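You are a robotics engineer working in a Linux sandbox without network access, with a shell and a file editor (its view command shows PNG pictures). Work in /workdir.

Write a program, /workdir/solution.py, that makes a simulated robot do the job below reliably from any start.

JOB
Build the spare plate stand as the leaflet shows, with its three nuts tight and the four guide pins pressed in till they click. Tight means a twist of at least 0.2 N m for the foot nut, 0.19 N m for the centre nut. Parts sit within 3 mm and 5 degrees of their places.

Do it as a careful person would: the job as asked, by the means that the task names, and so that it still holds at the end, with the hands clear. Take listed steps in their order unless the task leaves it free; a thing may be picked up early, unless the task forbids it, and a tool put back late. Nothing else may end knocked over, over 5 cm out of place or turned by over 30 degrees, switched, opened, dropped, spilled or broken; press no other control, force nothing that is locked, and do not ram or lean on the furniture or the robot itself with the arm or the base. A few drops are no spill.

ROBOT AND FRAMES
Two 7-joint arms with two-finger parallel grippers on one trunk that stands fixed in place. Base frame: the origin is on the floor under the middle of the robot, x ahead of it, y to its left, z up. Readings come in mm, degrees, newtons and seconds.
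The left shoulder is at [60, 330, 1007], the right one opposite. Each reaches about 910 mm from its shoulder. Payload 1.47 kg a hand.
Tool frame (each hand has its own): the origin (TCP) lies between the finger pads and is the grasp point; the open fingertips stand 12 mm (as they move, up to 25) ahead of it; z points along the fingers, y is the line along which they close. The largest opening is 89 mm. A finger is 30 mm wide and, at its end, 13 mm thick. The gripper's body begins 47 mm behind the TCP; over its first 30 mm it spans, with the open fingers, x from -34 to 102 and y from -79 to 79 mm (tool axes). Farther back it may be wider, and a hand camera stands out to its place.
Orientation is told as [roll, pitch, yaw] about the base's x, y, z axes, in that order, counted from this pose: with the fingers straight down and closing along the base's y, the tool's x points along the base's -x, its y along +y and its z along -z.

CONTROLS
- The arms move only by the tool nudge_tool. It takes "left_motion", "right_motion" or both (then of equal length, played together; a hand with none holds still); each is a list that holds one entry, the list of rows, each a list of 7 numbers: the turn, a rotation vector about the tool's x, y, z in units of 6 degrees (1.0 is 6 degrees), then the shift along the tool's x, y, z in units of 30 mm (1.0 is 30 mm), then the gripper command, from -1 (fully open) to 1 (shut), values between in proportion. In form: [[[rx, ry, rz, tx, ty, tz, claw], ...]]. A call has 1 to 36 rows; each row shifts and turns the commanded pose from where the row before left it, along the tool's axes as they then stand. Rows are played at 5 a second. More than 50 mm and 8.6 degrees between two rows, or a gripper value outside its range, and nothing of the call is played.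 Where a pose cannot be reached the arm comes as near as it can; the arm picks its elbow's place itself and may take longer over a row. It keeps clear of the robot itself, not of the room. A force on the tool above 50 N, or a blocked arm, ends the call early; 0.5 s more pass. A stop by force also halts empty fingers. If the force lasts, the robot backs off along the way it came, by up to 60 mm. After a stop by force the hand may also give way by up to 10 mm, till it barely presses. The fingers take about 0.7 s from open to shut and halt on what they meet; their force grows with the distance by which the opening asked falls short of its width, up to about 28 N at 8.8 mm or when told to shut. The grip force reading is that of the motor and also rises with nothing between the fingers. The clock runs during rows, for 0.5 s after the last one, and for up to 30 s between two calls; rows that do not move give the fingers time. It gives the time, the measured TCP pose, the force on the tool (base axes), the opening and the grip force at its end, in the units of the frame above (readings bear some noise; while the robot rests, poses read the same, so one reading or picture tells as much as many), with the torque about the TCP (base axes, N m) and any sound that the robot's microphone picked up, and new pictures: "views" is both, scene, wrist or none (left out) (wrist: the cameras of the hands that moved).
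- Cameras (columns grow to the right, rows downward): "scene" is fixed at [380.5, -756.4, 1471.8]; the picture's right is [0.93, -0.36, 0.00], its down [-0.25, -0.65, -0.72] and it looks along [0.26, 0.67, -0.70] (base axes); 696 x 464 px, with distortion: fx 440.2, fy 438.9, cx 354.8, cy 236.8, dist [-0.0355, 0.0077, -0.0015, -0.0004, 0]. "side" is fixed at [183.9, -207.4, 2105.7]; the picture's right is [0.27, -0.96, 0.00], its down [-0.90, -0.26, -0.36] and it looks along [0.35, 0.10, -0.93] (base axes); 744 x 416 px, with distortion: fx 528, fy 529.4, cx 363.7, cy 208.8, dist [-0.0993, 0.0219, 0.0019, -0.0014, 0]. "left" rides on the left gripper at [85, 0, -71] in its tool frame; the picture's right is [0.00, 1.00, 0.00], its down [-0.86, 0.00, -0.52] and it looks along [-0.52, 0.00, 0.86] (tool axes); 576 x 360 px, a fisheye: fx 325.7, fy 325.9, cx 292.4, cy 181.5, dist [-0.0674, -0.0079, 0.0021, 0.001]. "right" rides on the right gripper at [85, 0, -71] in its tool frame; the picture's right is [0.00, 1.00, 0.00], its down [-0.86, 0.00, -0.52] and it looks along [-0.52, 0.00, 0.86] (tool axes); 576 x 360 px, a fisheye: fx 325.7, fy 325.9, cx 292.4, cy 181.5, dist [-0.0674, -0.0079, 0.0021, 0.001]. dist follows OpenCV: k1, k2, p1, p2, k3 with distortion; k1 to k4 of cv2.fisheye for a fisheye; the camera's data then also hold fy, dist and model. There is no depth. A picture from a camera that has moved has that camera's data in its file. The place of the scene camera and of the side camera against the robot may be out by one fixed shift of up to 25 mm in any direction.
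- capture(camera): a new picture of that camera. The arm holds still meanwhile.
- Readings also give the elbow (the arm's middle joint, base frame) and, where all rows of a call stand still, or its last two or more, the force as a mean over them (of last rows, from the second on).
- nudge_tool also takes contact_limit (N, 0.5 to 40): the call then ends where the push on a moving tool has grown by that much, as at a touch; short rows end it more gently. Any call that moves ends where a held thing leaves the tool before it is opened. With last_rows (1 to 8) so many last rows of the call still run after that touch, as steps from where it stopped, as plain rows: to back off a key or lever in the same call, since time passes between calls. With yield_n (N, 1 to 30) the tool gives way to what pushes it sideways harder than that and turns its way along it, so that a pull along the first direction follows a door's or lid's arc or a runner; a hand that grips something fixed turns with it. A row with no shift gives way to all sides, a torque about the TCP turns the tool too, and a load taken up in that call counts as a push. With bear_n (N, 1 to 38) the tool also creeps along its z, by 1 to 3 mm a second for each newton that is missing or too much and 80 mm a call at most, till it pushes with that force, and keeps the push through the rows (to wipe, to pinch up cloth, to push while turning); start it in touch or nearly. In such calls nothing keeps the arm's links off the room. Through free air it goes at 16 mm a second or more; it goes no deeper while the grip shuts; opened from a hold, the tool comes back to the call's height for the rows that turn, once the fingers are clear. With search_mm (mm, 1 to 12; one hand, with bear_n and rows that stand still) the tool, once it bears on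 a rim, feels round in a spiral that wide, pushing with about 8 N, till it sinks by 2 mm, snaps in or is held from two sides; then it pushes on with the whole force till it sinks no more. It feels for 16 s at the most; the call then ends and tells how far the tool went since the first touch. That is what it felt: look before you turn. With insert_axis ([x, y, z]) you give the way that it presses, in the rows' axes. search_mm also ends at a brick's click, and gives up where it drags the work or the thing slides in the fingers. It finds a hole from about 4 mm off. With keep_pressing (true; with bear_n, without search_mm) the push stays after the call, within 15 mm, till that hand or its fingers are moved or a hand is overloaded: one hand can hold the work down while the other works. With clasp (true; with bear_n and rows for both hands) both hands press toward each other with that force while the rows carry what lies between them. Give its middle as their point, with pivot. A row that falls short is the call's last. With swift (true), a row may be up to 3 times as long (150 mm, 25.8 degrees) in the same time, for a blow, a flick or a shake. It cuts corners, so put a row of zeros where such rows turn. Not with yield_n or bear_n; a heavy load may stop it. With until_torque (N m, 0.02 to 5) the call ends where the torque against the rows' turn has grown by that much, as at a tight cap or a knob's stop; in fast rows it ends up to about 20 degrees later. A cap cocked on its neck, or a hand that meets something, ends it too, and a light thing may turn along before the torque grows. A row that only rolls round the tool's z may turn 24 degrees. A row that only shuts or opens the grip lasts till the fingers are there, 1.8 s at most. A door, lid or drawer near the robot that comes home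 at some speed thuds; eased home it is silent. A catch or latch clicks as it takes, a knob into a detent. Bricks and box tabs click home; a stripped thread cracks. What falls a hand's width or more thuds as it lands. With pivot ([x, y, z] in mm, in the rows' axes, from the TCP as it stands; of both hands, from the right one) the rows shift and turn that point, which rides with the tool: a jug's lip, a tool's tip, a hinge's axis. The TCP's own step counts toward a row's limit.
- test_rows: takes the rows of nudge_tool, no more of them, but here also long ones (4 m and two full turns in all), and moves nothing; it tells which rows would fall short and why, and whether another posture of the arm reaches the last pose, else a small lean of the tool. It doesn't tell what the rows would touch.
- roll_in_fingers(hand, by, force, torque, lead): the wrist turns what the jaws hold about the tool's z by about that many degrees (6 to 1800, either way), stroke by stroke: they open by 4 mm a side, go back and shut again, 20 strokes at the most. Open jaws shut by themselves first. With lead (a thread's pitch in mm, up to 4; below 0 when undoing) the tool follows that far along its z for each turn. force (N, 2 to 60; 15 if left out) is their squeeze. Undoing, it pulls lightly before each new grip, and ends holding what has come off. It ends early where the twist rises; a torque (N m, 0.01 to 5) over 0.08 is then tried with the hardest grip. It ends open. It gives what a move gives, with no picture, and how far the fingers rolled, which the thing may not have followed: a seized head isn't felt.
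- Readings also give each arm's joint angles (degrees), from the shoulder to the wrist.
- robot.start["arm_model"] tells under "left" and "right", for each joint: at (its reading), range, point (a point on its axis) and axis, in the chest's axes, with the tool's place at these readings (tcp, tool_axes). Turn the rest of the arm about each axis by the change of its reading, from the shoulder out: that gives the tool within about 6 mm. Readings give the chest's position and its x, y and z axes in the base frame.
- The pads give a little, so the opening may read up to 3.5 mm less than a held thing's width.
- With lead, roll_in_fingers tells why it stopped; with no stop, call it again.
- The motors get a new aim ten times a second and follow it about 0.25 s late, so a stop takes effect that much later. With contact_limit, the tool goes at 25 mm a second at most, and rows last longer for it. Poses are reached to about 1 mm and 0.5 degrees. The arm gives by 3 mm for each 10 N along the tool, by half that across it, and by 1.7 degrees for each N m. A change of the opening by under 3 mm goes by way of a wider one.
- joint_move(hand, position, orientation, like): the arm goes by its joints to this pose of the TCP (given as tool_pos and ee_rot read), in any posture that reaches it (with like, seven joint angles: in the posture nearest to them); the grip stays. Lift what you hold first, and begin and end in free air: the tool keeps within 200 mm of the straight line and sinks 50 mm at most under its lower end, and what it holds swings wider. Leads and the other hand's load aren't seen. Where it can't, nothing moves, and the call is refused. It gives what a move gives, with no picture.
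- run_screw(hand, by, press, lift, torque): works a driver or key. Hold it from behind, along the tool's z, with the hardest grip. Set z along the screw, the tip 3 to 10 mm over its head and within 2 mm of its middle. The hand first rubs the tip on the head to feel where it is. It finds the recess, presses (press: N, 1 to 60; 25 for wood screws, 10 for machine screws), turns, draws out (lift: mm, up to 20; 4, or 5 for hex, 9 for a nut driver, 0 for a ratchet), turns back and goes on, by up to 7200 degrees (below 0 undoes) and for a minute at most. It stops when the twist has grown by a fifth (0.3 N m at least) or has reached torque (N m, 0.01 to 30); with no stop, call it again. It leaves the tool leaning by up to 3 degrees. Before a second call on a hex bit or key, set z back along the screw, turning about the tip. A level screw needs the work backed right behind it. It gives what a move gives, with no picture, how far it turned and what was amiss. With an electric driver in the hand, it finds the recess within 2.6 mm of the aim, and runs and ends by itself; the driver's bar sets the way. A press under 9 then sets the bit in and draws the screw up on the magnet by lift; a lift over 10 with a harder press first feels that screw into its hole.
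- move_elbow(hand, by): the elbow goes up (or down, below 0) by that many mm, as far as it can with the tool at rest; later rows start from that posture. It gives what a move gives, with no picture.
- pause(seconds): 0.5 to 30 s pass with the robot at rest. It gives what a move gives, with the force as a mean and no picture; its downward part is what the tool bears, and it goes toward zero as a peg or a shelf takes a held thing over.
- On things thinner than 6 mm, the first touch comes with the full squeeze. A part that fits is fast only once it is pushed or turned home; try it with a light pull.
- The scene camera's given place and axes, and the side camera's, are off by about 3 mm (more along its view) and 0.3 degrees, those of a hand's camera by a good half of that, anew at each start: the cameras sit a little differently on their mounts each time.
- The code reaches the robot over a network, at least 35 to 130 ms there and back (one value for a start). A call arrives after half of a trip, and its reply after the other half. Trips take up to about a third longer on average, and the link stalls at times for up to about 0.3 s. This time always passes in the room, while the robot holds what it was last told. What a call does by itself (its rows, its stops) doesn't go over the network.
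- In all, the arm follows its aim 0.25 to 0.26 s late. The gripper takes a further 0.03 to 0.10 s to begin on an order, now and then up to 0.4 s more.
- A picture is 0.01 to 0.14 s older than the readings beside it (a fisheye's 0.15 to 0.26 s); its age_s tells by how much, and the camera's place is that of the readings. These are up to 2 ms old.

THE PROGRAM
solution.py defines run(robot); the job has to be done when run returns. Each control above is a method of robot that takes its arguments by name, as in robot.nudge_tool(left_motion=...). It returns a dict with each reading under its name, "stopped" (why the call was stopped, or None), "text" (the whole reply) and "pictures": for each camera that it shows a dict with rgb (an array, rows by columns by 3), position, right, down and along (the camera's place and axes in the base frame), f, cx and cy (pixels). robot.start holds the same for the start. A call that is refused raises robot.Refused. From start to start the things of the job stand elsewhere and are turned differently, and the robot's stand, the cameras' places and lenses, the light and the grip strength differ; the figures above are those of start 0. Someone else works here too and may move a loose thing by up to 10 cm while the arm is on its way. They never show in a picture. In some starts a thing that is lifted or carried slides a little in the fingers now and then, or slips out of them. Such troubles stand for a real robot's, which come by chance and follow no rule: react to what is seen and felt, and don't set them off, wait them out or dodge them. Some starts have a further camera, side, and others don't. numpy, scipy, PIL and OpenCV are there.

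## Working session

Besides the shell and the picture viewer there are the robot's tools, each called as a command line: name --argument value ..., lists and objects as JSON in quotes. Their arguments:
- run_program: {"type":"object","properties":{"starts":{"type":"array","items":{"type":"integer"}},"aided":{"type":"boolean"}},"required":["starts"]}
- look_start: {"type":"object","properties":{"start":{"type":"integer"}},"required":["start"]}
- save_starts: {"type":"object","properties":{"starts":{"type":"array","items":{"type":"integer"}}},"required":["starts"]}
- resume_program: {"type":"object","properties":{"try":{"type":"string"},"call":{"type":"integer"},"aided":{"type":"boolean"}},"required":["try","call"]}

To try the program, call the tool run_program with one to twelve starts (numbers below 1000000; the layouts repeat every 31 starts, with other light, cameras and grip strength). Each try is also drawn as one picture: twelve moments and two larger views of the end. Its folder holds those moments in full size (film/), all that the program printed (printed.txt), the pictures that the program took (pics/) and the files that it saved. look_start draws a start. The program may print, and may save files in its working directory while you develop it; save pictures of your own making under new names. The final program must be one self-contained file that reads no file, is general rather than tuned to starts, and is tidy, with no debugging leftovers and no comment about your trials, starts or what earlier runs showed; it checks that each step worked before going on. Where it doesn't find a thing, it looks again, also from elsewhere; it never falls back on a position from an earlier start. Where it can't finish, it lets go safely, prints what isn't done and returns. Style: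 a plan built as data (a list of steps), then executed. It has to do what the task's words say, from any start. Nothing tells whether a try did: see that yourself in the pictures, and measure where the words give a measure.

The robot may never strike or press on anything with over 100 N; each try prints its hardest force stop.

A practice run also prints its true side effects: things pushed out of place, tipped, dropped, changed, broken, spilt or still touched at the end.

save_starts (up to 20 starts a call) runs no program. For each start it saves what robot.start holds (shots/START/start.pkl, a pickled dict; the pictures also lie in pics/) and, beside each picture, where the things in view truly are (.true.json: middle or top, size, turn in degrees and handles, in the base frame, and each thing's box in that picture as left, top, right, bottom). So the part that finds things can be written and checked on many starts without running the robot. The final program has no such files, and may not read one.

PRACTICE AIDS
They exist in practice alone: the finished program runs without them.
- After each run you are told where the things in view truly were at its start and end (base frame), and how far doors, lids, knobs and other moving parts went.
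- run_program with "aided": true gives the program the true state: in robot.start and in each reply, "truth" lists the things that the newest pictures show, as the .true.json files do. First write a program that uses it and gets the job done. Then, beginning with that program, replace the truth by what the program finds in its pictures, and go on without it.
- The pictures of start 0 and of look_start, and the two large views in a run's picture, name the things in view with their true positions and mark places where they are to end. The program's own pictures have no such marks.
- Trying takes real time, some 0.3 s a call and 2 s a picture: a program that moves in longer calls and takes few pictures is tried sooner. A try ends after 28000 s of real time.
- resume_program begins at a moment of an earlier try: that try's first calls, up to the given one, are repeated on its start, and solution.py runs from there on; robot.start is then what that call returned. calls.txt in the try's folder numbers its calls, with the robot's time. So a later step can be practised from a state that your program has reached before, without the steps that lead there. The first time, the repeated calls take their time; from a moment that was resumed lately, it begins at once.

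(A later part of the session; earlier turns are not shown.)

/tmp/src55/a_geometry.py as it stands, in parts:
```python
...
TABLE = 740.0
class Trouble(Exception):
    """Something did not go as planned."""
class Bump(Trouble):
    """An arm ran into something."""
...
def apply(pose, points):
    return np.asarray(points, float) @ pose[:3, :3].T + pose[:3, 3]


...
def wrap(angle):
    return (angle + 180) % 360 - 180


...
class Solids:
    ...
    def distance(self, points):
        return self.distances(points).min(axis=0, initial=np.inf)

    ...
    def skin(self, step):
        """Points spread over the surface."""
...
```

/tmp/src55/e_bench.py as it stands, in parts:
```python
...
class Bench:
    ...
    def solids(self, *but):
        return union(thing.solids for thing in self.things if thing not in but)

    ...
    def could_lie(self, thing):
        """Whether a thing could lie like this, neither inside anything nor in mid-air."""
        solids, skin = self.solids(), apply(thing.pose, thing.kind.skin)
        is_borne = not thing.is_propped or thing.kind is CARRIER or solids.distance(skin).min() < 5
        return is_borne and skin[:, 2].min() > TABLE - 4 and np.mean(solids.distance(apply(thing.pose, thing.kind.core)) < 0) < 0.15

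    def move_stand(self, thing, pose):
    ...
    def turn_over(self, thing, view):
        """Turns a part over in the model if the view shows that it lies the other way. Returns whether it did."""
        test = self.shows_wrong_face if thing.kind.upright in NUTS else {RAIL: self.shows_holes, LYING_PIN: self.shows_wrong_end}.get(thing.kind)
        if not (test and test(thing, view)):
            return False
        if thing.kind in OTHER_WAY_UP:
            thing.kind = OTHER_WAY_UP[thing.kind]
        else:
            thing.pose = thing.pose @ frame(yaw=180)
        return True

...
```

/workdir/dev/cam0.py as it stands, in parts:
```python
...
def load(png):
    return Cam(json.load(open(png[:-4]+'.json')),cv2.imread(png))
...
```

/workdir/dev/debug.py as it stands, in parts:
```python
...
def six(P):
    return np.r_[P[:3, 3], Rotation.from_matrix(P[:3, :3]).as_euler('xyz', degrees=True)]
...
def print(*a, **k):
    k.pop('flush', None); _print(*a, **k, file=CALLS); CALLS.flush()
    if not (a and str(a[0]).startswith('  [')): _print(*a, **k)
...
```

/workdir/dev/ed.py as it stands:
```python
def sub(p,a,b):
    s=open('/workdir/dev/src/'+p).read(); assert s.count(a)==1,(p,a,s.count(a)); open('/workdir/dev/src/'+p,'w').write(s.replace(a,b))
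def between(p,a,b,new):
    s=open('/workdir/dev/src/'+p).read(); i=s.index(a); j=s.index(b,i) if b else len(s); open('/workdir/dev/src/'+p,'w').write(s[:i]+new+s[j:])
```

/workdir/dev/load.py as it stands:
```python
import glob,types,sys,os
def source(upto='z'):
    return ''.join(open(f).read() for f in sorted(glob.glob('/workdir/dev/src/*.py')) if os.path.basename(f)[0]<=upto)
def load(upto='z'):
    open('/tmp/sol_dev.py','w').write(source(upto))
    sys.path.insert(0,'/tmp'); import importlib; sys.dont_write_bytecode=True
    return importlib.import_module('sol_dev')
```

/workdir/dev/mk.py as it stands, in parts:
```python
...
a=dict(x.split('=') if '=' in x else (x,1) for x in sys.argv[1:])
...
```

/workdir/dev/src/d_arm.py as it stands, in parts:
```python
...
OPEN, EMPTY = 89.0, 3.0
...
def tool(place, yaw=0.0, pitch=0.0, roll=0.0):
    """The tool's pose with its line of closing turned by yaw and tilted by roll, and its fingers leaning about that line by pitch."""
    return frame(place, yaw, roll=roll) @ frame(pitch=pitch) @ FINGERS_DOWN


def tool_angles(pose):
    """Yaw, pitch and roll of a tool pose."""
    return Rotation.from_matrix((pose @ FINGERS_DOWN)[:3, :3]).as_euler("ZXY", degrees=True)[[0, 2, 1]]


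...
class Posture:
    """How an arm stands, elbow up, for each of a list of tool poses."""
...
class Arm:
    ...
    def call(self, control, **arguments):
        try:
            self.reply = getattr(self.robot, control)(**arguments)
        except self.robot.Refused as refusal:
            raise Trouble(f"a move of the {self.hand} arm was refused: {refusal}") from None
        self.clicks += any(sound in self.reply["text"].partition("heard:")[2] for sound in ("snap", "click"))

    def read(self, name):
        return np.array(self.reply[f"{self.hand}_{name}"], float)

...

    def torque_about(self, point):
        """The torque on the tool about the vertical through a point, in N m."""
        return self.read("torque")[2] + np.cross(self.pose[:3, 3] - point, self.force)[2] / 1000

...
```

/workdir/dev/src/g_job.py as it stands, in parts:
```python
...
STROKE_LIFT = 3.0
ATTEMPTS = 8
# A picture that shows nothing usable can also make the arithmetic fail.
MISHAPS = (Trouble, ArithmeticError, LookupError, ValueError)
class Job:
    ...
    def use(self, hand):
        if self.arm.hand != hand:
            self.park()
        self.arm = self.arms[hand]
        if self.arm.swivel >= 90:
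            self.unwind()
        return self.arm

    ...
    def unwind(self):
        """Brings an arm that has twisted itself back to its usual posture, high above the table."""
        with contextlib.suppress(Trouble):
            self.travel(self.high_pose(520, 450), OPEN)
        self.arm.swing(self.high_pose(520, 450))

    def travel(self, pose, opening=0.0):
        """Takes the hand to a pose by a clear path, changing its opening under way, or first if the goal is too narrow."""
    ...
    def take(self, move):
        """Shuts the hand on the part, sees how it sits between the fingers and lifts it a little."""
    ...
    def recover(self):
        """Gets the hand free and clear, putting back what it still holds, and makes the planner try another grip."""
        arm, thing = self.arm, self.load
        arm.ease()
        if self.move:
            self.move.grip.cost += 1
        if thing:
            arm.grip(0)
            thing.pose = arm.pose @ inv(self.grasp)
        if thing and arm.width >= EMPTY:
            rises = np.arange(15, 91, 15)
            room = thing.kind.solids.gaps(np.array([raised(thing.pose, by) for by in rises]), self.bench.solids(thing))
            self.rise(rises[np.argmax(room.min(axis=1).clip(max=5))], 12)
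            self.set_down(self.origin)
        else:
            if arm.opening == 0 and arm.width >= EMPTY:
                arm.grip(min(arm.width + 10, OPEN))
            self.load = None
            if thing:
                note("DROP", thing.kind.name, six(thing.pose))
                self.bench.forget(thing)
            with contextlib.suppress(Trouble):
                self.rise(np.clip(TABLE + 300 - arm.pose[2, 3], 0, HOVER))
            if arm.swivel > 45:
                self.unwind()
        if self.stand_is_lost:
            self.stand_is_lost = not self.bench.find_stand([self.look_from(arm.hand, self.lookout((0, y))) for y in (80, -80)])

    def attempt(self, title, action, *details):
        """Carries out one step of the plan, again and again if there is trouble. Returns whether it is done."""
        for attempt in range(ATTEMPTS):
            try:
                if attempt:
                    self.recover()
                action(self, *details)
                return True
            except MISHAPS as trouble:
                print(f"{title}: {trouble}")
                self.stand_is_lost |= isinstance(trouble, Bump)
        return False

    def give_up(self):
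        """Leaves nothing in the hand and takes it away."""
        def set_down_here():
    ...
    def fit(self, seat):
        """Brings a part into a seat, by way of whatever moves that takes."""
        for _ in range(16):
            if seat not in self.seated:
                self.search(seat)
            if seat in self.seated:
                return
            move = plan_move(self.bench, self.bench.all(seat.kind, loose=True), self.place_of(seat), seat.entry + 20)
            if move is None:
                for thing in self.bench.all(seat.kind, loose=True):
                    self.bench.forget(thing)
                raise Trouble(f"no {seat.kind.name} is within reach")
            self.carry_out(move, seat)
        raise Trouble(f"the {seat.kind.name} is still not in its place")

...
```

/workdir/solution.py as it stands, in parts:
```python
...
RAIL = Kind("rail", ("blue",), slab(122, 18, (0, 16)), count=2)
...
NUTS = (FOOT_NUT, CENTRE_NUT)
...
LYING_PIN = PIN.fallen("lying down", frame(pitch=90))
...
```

```bash
cd /workdir && cat dev/f4.py | head -30; python - <<'E'
import pickle,glob
d=pickle.load(open(sorted(glob.glob('shots/*/start.pkl'))[0],'rb'))
m=d['arm_model']['left']
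print([j['range'] for j in (m['joints'] if 'joints' in m else m)] if not isinstance(m,dict) or 'joints' in m else m.keys())
E
sed -n 1,40p dev/src/a_geometry.py; grep -n "class View" -A32 dev/src/c_vision.py
```

```text
import sys
run,call=sys.argv[1],int(sys.argv[2]); sys.argv=['x','-1',run,str(call)]
exec(open('/workdir/dev/f3.py').read())
run,c,name,es,tr,d=cases[0]
b=bench_at(es,d); views=[view_of(e) for e in es]; P=views[1].pose; around=P[:3,3]+P[:3,2]*290
print([(t.kind.name,t.place.round()) for t in b.things]); print(tr)
import sol_dev
_fit=Bench.fit
def fit(self,thing,views,slack):
    P,s=_fit(self,thing,views,slack); m=sys._getframe(1).f_locals
    print(thing.kind.name,m['lift'],'match %.2f sup %.2f total %.2f'%(m['match'],s,m['match']+s-m['doubt']),six(P).round(),self.could_lie(Thing(thing.kind,P))); return P,s
Bench.fit=fit
b.discover(views,[KINDS[name]],around,enough=1.9)
dict_keys(['at', 'range', 'point', 'axis', 'slides', 'tcp', 'tool_axes'])
"""Builds the spare plate stand from the leaflet.

The hand cameras find the parts and keep a model of the table up to date, a
planner picks a hand, a grasp and a clear path for each part, and the steps of
PLAN are carried out in order, each checked before the next one begins.
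Lengths are in mm, angles in degrees, poses are 4 x 4 matrices in the base frame.
"""
import contextlib
import functools
import itertools
import math
from dataclasses import dataclass, field, replace

import cv2
import numpy as np
from numpy.linalg import inv, norm
from scipy.spatial.transform import Rotation

HANDS = ("left", "right")
TABLE = 740.0


class Trouble(Exception):
    """Something did not go as planned."""


class Bump(Trouble):
    """An arm ran into something."""


# ---------------------------------------------------------------- geometry

def frame(place=(0, 0, 0), yaw=0.0, pitch=0.0, roll=0.0):
    (cy, sy), (cp, sp), (cr, sr) = ((math.cos(a), math.sin(a)) for a in map(math.radians, (yaw, pitch, roll)))
    return np.array([[cy * cp, cy * sp * sr - sy * cr, cy * sp * cr + sy * sr, place[0]],
                     [sy * cp, sy * sp * sr + cy * cr, sy * sp * cr - cy * sr, place[1]],
                     [-sp, cp * sr, cp * cr, place[2]],
                     [0.0, 0.0, 0.0, 1.0]])


17:class View:
18-    """One picture of a hand camera, with the solids of the hand that may stand in its way."""
19-
20-    def __init__(self, picture, fingers, mount, offset=0.0):
21-        axes = np.array([picture["right"], picture["down"], picture["along"]], float).T
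22-        self.given = frame(np.add(picture["position"], offset))
23-        self.given[:3, :3] = Rotation.from_matrix(axes).as_matrix()
24-        self.focal, self.middle = np.array([picture["f"], picture["fy"]]), np.array([picture["cx"], picture["cy"]])
25-        self.lens = np.append(np.array(picture["dist"])[::-1], 1)
26-        self.fingers, self.mount = fingers, mount
27-        self.image = np.sqrt(np.asarray(picture["rgb"], np.float32) + 4)
28-        self.size = np.array(self.image.shape[1::-1])
29-        self.labels = self.classify(picture["rgb"])
30-        self.labels[~self.holds(np.indices(self.size).T, 0)] = UNKNOWN
31-        self.labels[self.covered_by(fingers)] = UNKNOWN
32-
33-    @property
34-    def pose(self):
35-        return self.given @ self.mount
36-
37-    @staticmethod
38-    def classify(rgb):
39-        """The nearest palette entry for each pixel. The table, being the greenest surface, gives the camera's colour cast."""
40-        red, green, blue = cv2.split(np.log(cv2.GaussianBlur(np.asarray(rgb, np.float32), (0, 0), 0.7) + 4))
41-        colour = np.stack([red - green, blue - green, green], -1)
42-        samples = colour[(green > 3.8) & (np.abs(red - blue) < 0.6)][::7]
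43-        greenness = -samples[:, :2].sum(axis=1)
44-        table = np.median(samples[greenness >= np.percentile(greenness, 90)], axis=0)
45-        for _ in range(2):
46-            table = np.median(samples[norm(samples[:, :2] - table[:2], axis=1) < 0.12], axis=0)
47-        return np.argmin([norm((colour - table - entry[1:]) * (1, 1, 0.25), axis=-1) for entry in PALETTE], axis=0).astype(np.uint8)
48-
49-    def project(self, points):
```

```bash
cd /workdir && python - <<'E'
import pickle,glob
d=pickle.load(open(sorted(glob.glob('shots/*/start.pkl'))[0],'rb'))
print(d['arm_model']['left']['range'], d['arm_model']['right']['range'])
E
cat dev/f3.py | head -40; OMP_NUM_THREADS=1 timeout 200 python dev/f4.py 038_start126 532 2>&1 | tail -20 | cut -c1-200
```

```text
[[-175.0, 175.0], [-116.0, 118.0], [-175.0, 175.0], [-3.0, 181.0], [-175.0, 175.0], [-95.0, 178.0], [-175.0, 175.0]] [[-175.0, 175.0], [-116.0, 118.0], [-175.0, 175.0], [-3.0, 181.0], [-175.0, 175.0], [-95.0, 178.0], [-175.0, 175.0]]
# replay every 'examine' of the logged runs against the truth:  f3.py PART REGEX
import sys,glob,re
part=int(sys.argv[1]); pat=sys.argv[2]; only=[int(a) for a in sys.argv[3:]]; sys.argv=sys.argv[:1]
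exec(open('/workdir/dev/vv.py').read())
N={'column':'stand column','slide':'stand slide','carrier':'nest carrier','rail':'nest rail','foot nut':'foot nut','centre nut':'centre nut','guide pin':'guide pin'}
cases=[]
for run in sorted(r.split('/')[-1] for r in glob.glob('/workdir/runs/0*')):
    if not re.match(pat,run): continue
    L=logs(run); d=pickle.load(open(f'/workdir/runs/{run}/states.pkl','rb')); d=d[max(k for k in d if k!='end')][1]; seen=set()
    for m in re.finditer(r"\[(\d+) \d+\] discover examine 3 \['([a-z ]+)'\]",open(f'/workdir/runs/{run}/trace.txt').read()):
        c=int(m[1]); es=[L[k] for k in sorted(L) if k<=c][-3:]
        known=[p[:3,3] for n,p,l,ld in es[-1]['things'] if n.startswith(m[2])]
        tr={tuple(t['centre']):t for e in es for t in e['truth'] or [] if t['name']==N[m[2]] and all(norm((t['centre']-k)[:2])>12 for k in known)}
        key=(m[2],tuple(np.round(np.array(list(tr)).ravel()/5)),tuple(np.round(es[1]['pose'][:2,3]/30)))
        if key in seen or only and c not in only: continue
        seen.add(key); cases.append((run,c,m[2],es,list(tr.values()),d))
def bench_at(es,d):
    b=Bench(); b.room=Solids(*d['room']); b.xs,b.ys=d['xs'],d['ys']; b.things=[Thing(KINDS[n],p,l) for n,p,l,ld in es[-1]['things']]; return b
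if part>=0:
  for run,c,name,es,tr,d in cases[part::2] if not only else cases:
    b=bench_at(es,d); views=[view_of(e) for e in es]; P=views[1].pose; around=P[:3,3]+P[:3,2]*290; t0=time.process_time()
    f=b.discover(views,[KINDS[name]],around,enough=1.9)
    out=[]
    for t in f:
        mid=apply(t.pose@t.kind.posture,(0,0,t.kind.upright.height/2)); err=min([norm(mid-x['centre']) for x in tr] or [999])
        out.append(f"{'ok ' if err<4 else 'BAD'} {t.kind.name} {six(t.pose).round(0)} err {err:.1f}")
    print(run,c,name,[(x['centre'],x['tilt']) for x in tr],out or 'NONE','%.0fs'%(time.process_time()-t0),flush=True)
[('leaflet', array([ 875., -190.,  740.])), ("leaflet's board", array([ 875., -190.,  740.])), ('base', array([630.,  75., 740.])), ('parts holder', array([ 630., -330.,  740.])), ('wooden rest', arra
[{'name': 'nest carrier', 'centre': [564.0, -181.0, 759.0], 'size': [154.0, 120.0, 17.0], 'yaw': -138.0, 'tilt': 11, 'foot_top_z': [734.0, 785.0]}]
carrier 8 match 0.85 sup 0.86 total 1.71 [ 565. -181.  751.   -7.   -6.   42.] False
carrier 8 match 0.61 sup 0.15 total 0.76 [ 584. -103.  749.   -1.   -2.   99.] True
carrier 8 match 0.61 sup 0.11 total 0.71 [ 637. -160.  749.    1.    1.  167.] True
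carrier 0 match 0.82 sup 0.48 total 1.28 [ 564. -181.  740.    0.    0.   42.] True
carrier 0 match 0.62 sup 0.12 total 0.72 [ 622. -142.  740.    0.    0.  139.] True
carrier 18 match 0.84 sup 0.85 total 1.60 [ 565. -181.  751.   -7.   -6.   42.] False
carrier 18 match 0.62 sup 0.13 total 0.65 [ 636. -161.  758.    2.    7.  165.] True
carrier 18 match 0.61 sup 0.13 total 0.64 [ 588. -102.  758.    2.   -0.   99.] True
carrier 175 match 0.61 sup 0.04 total 0.55 [ 531. -256.  917.   -0.    0.  101.] True
```

```bash
cd /workdir && sed 's/self.could_lie(Thing(thing.kind,P)))/self.could_lie(Thing(thing.kind,P)), apply(P,thing.kind.skin)[:,2].min().round(1), np.mean(self.solids().distance(apply(P,thing.kind.core))<0).round(2))/; s/print(\[(t.kind.name,t.place.round()) for t in b.things\])/print([(t.kind.name,six(t.pose).round()) for t in b.all(REST)])/' dev/f4.py > dev/f5.py && OMP_NUM_THREADS=1 timeout 200 python dev/f5.py 038_start126 532 2>&1 | tail -20 | cut -c1-200 | head -4
```

```text
[('wooden rest', array([ 590., -158.,  740.,    0.,    0.,  108.]))]
[{'name': 'nest carrier', 'centre': [564.0, -181.0, 759.0], 'size': [154.0, 120.0, 17.0], 'yaw': -138.0, 'tilt': 11, 'foot_top_z': [734.0, 785.0]}]
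carrier 8 match 0.85 sup 0.86 total 1.71 [ 565. -181.  751.   -7.   -6.   42.] False 734.7 0.0
carrier 8 match 0.61 sup 0.15 total 0.76 [ 584. -103.  749.   -1.   -2.   99.] True 745.0 0.02
```

```bash
cd /workdir && cp -r dev/src dev/src_bak12 && python - <<'E'
exec(open('dev/ed.py').read())
sub('e_bench.py','''        return is_borne and skin[:, 2].min() > TABLE - 4 and np.mean(solids.distance(apply(thing.pose, thing.kind.core)) < 0) < 0.15
''','''        is_sunk = skin[:, 2].min() < TABLE - max(4, thing.kind.radius / 12)
        return is_borne and not is_sunk and np.mean(solids.distance(apply(thing.pose, thing.kind.core)) < 0) < 0.15
''')
sub('d_arm.py','''    def torque_about(self, point):
''','''    @property
    def is_wound_up(self):
        """Whether the elbow or the wrist has gone over to a posture in which a joint will soon be at its end."""
        roll, bend = self.read("joint angles")[4:6]
        return self.swivel >= 90 or abs(roll) > 135 or bend < -30

    def torque_about(self, point):
''')
sub('g_job.py','''        if self.arm.swivel >= 90:
            self.unwind()
''','''        if self.arm.is_wound_up:
            self.unwind()
''')
sub('g_job.py','''            if arm.swivel > 45:
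''','''            if arm.is_wound_up or arm.swivel > 45:
''')
sub('a_geometry.py','''class Bump(Trouble):
    """An arm ran into something."""
''','''class Bump(Trouble):
    """An arm ran into something."""


class Lost(Trouble):
    """A search of the whole table turned up no part that a hand could take."""
''')
sub('g_job.py','''raise Trouble(f"no {seat.kind.name} is within reach")''','''raise Lost(f"no {seat.kind.name} is found within reach")''')
sub('g_job.py','''ATTEMPTS = 8
''','''ATTEMPTS, SEARCHES = 8, 3
''')
sub('g_job.py','''        for attempt in range(ATTEMPTS):
''','''        searches = 0
        for attempt in range(ATTEMPTS):
''')
sub('g_job.py','''                self.stand_is_lost |= isinstance(trouble, Bump)
''','''                self.stand_is_lost |= isinstance(trouble, Bump)
                searches += isinstance(trouble, Lost)
                if searches == SEARCHES:
                    break
''')
E
cat > dev/x10.py <<'E'

def EXPERIMENT(robot):
    job = Job(robot); arm = job.arm
    def show(t): print(t, arm.read('joint angles'), arm.is_wound_up, six(arm.pose).round())
    show('start')
    pose = tool((526, 192, 1077), -120, 10)
    like = Posture('left', pose).joints[0]; print(like)
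    like[4] += 170 if like[4] < 0 else -170; like[5] *= -1; like[6] = wrap(like[6] + 180)
    arm.call('joint_move', hand='left', position=pose[:3, 3].tolist(), orientation=tool_angles(pose)[::-1].tolist(), like=like.tolist()); show('flipped')
    job.use('left'); show('used')
    job.travel(tool((523, 184, 1000), 60, 64.6), OPEN); show('leaning')
    job.travel(tool((527, 190, 1000), -120, 10), OPEN); show('turned')
    job.use('right'); show('parked')
E
python dev/mk.py quiet exp=dev/x10.py
```

```text
(no output)
```

run_program --starts '[112]' --aided true

```text
start 112: the program ran to its end; ended at 36 s after 17 calls; force stops 0; side effects: none; picture: runs/039_start112/film.png
truly, at the start (base frame, mm): stand column middle [715.0, 173.0, 808.0], turned -81.0 degrees; stand slide middle [491.0, 119.0, 785.0], turned -143.0 degrees; nest carrier middle [456.0, -315.0, 760.0], turned -95.0 degrees; nest rail middle [539.0, 300.0, 748.0], turned 167.0 degrees; nest rail middle [445.0, 280.0, 748.0], turned 95.0 degrees; foot nut middle [416.0, -124.0, 748.0], turned -93.0 degrees; foot nut middle [743.0, -49.0, 748.0], turned -16.0 degrees; centre nut middle [554.0, -231.0, 746.0], turned 95.0 degrees; guide pin middle [626.0, -536.0, 759.0], turned 177.0 degrees; guide pin middle [623.0, -467.0, 759.0], turned 162.0 degrees; guide pin middle [615.0, -357.0, 759.0], turned 77.0 degrees; guide pin middle [632.0, -259.0, 759.0], turned 26.0 degrees; leaflet middle [768.0, -326.0, 873.0], turned -90.0 degrees; wooden rest middle [485.0, -290.0, 746.0], turned -91.0 degrees; stand base middle [530.0, -75.0, 757.0], turned -90.0 degrees; parts holder middle [530.0, -480.0, 748.0], turned -90.0 degrees
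truly, at the end (base frame, mm): stand column middle [715.0, 173.0, 808.0], turned -81.0 degrees; stand slide middle [491.0, 119.0, 785.0], turned -143.0 degrees; nest carrier middle [456.0, -315.0, 760.0], turned -95.0 degrees; nest rail middle [539.0, 300.0, 748.0], turned 167.0 degrees; nest rail middle [445.0, 280.0, 748.0], turned 95.0 degrees; foot nut middle [416.0, -124.0, 748.0], turned -93.0 degrees; foot nut middle [743.0, -49.0, 748.0], turned -16.0 degrees; centre nut middle [554.0, -231.0, 746.0], turned 95.0 degrees; guide pin middle [626.0, -536.0, 759.0], turned 177.0 degrees; guide pin middle [623.0, -467.0, 759.0], turned 162.0 degrees; guide pin middle [615.0, -357.0, 759.0], turned 77.0 degrees; guide pin middle [632.0, -259.0, 759.0], turned 26.0 degrees; leaflet middle [768.0, -326.0, 873.0], turned -90.0 degrees; wooden rest middle [485.0, -290.0, 746.0], turned -91.0 degrees; stand base middle [530.0, -75.0, 757.0], turned -90.0 degrees; parts holder middle [530.0, -480.0, 748.0], turned -90.0 degrees
start [  38.1  -21.   -15.8  124.1   -5.8   76.3 -155.3] False [ 414.  206. 1045.  180.    0.  180.]
[ 21.2   -0.27   0.   100.02 -10.07  78.87  83.03]
flipped [  22.9   37.5   -4.    46.3  172.6  -94.2 -101.1] True [ 526.  192. 1077.  180.  -10.   60.]
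used [ 29.    0.5 -43.8  91.5   0.3  88.   -0.3] False [ 520.  450. 1120.  180.   -0.   15.]
leaning [  16.    29.6  -29.1   90.4   58.3  113.8 -137.3] False [ 522.  184. 1000.  179.  -65. -119.]
turned [-19.1   1.8  40.7 110.6 -12.1  67.4  86.3] False [ 527.  190. 1000. -180.  -10.   60.]
parked [-32.9 -22.2 -15.4 113.   -5.8  88.4   5.9] False [ 280.  620. 1119.  180.   -0.   53.]
END call 17 t 36 real 16 cpu 2
```

```bash
cd /workdir && python dev/mk.py final && wc -l solution.py && grep -nE "note\(|DEV|open\(|pickle|truth|imwrite|imread|time\.|TODO|debug|\bstart [0-9]|trial[s ]|run [0-9]" solution.py; echo ---; grep -nE "^\s*#" solution.py; echo ---; grep -n "print(" solution.py; echo ---; awk 'length>150' solution.py | wc -l; python - <<'E'
import ast,re
s=open('solution.py').read(); t=ast.parse(s)
names=[n.name for n in ast.walk(t) if isinstance(n,(ast.FunctionDef,ast.ClassDef))]+[x.id for n in t.body if isinstance(n,ast.Assign) for g in n.targets for x in ast.walk(g) if isinstance(x,ast.Name)]
print('unused',[n for n in set(names) if len(re.findall(r'\b'+n+r'\b',s))<2])
import builtins
defined=set(names)|set(dir(builtins))|{a.asname or a.name for n in ast.walk(t) if isinstance(n,(ast.Import,ast.ImportFrom)) for a in n.names}|{n.id for n in ast.walk(t) if isinstance(n,ast.Name) and isinstance(n.ctx,ast.Store)}|{n.arg for n in ast.walk(t) if isinstance(n,ast.arg)}|{n.name for n in ast.walk(t) if isinstance(n,ast.ExceptHandler)}
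print('undefined',{n.id for n in ast.walk(t) if isinstance(n,ast.Name)}-defined)
E
cp solution.py dev/final_v1.py; ls -t dev/*.png /workdir/*.png /tmp/*leaf* 2>/dev/null | head; ls runs/037_start149/pics | sed -n 7,24p | tr '\n' ' '
```

```text
2017 solution.py
950:            trial = refine(stand.kind, pose @ frame(shift), views, others, (6, 6, 0.2, 0.05, 0.05, 4), WIDE)
1660:        for shortfall, trials in SLIPS:
1661:            for change, freedom in trials if best_support < self.usual_support - shortfall else ():
---
35:# ---------------------------------------------------------------- geometry
211:# ---------------------------------------------------------------- the things on the table
291:# The fallen parts that their outline tells from upright ones.
319:# ---------------------------------------------------------------- pictures
321:# Log colour against the table's: red over green, blue over green, brightness.
325:# How many pixels from its expected place an edge is looked for, round by round.
567:# ---------------------------------------------------------------- the arms
806:# ---------------------------------------------------------------- what is where
1038:# ---------------------------------------------------------------- planning
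1113:# Grips too far from a heavy part's middle to lift it by.
1433:# ---------------------------------------------------------------- the work
1450:# How a load may have moved in the fingers. Each group is tried only if the fit so far falls that much short of the usual.
1462:# A picture that shows nothing usable can also make the arithmetic fail.
1473:    # ---- getting about
1521:    # ---- finding things
1600:    # ---- picking up
1675:    # ---- setting down
1813:    # ---- after trouble
1872:    # ---- the steps
---
1852:                print(f"{title}: {trouble}")
1870:                print(f"giving up: {trouble}")
2015:            print("Not done:", ", ".join(title for title, *_ in PLAN[number:]))
2017:    print("The stand is built.")
---
1
unused ['__add__', '__post_init__', '__iter__']
undefined set()
000_side.json 000_side.png 003_left.json 003_left.png 007_right.json 007_right.png 012_left.json 012_left.png 016_left.json 016_left.png 019_left.json 019_left.png 023_left.json 023_left.png 026_left.json 026_left.png 030_left.json 030_left.png 
```

```bash
cd /workdir && python - <<'E'
import cv2,glob
f=sorted(glob.glob('runs/037_start149/film/*'))
print(f[:14])
im=cv2.imread(f[0]); print(im.shape)
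h,w=im.shape[:2]
c=im[int(h*.25):int(h*.85),int(w*.55):int(w*.97)]
cv2.imwrite('/tmp/a.png',cv2.resize(c,None,fx=4,fy=4,interpolation=cv2.INTER_CUBIC))
E
```

```text
['runs/037_start149/film/00_0s.png', 'runs/037_start149/film/01_51s.png', 'runs/037_start149/film/02_117s.png', 'runs/037_start149/film/03_192s.png', 'runs/037_start149/film/04_273s.png', 'runs/037_start149/film/05_390s.png', 'runs/037_start149/film/06_601s.png', 'runs/037_start149/film/07_835s.png', 'runs/037_start149/film/08_1085s.png', 'runs/037_start149/film/09_1276s.png', 'runs/037_start149/film/10_1505s.png', 'runs/037_start149/film/11_1752s.png']
(400, 640, 3)
```

View /tmp/a.png

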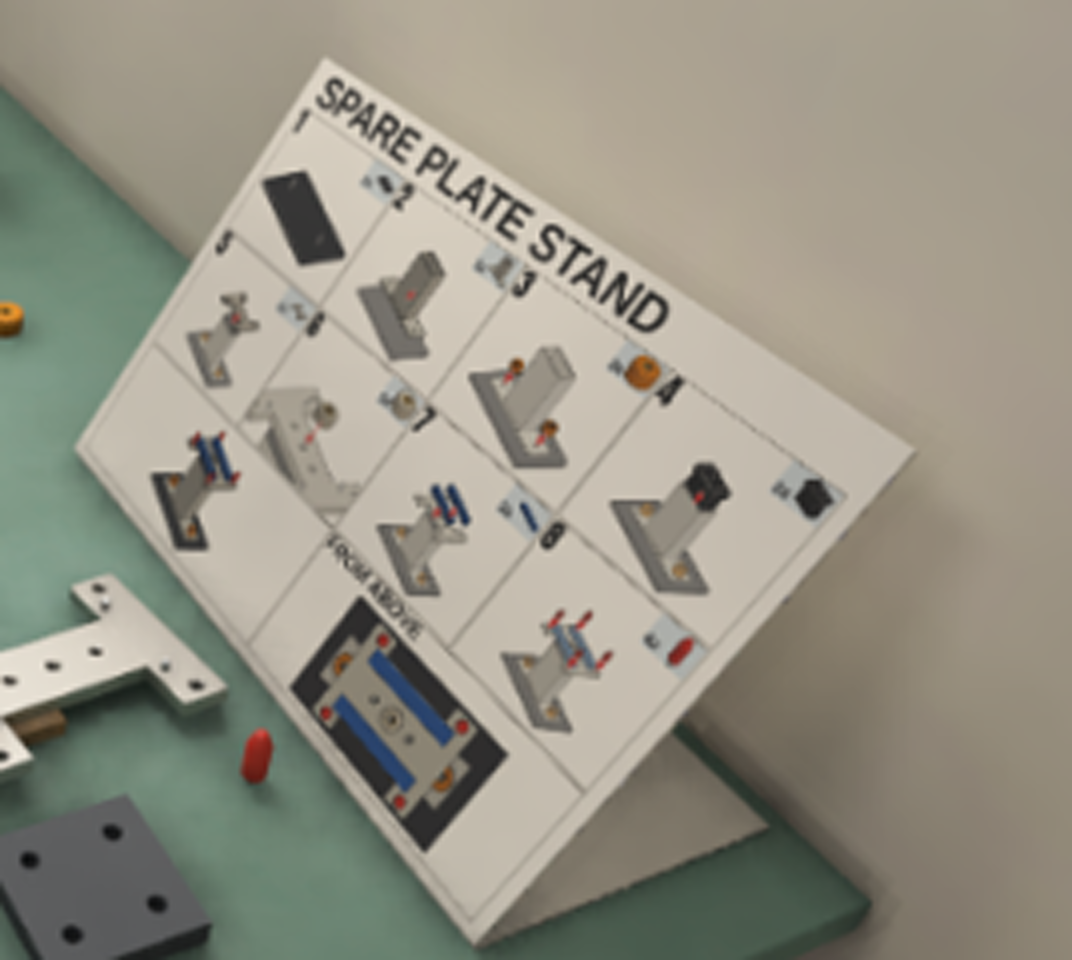

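```bash
cd /workdir && sed -i 's/\btrials\b/guesses/g' dev/src/g_job.py && sed -i 's/\btrial\b/nearby/g' dev/src/e_bench.py && python - <<'E'
exec(open('dev/ed.py').read())
sub('e_bench.py','''        test = self.shows_wrong_face if thing.kind.upright in NUTS else {RAIL: self.shows_holes, LYING_PIN: self.shows_wrong_end}.get(thing.kind)
''','''        tests = {RAIL: self.shows_holes, LYING_PIN: self.shows_wrong_end}
        test = self.shows_wrong_face if thing.kind.upright in NUTS else tests.get(thing.kind)
''')
E
python dev/mk.py final && cp solution.py dev/final_v1.py && grep -n "nearby\b" solution.py | head; grep -n guesses solution.py; python -c "
import runpy; m=runpy.run_path('solution.py'); print(len(m['PLAN']))"
```

```text
779:        """Goes to a pose nearby, and again while a point that rides with the tool reads too far off."""
950:            nearby = refine(stand.kind, pose @ frame(shift), views, others, (6, 6, 0.2, 0.05, 0.05, 4), WIDE)
951:            if nearby[1] > max(support + 0.05, 0.65):
952:                found, support = nearby
1029:        """Forgets the loose things that the view shows to have left their places, and looks for them nearby."""
1661:        for shortfall, guesses in SLIPS:
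1662:            for change, freedom in guesses if best_support < self.usual_support - shortfall else ():
21
```

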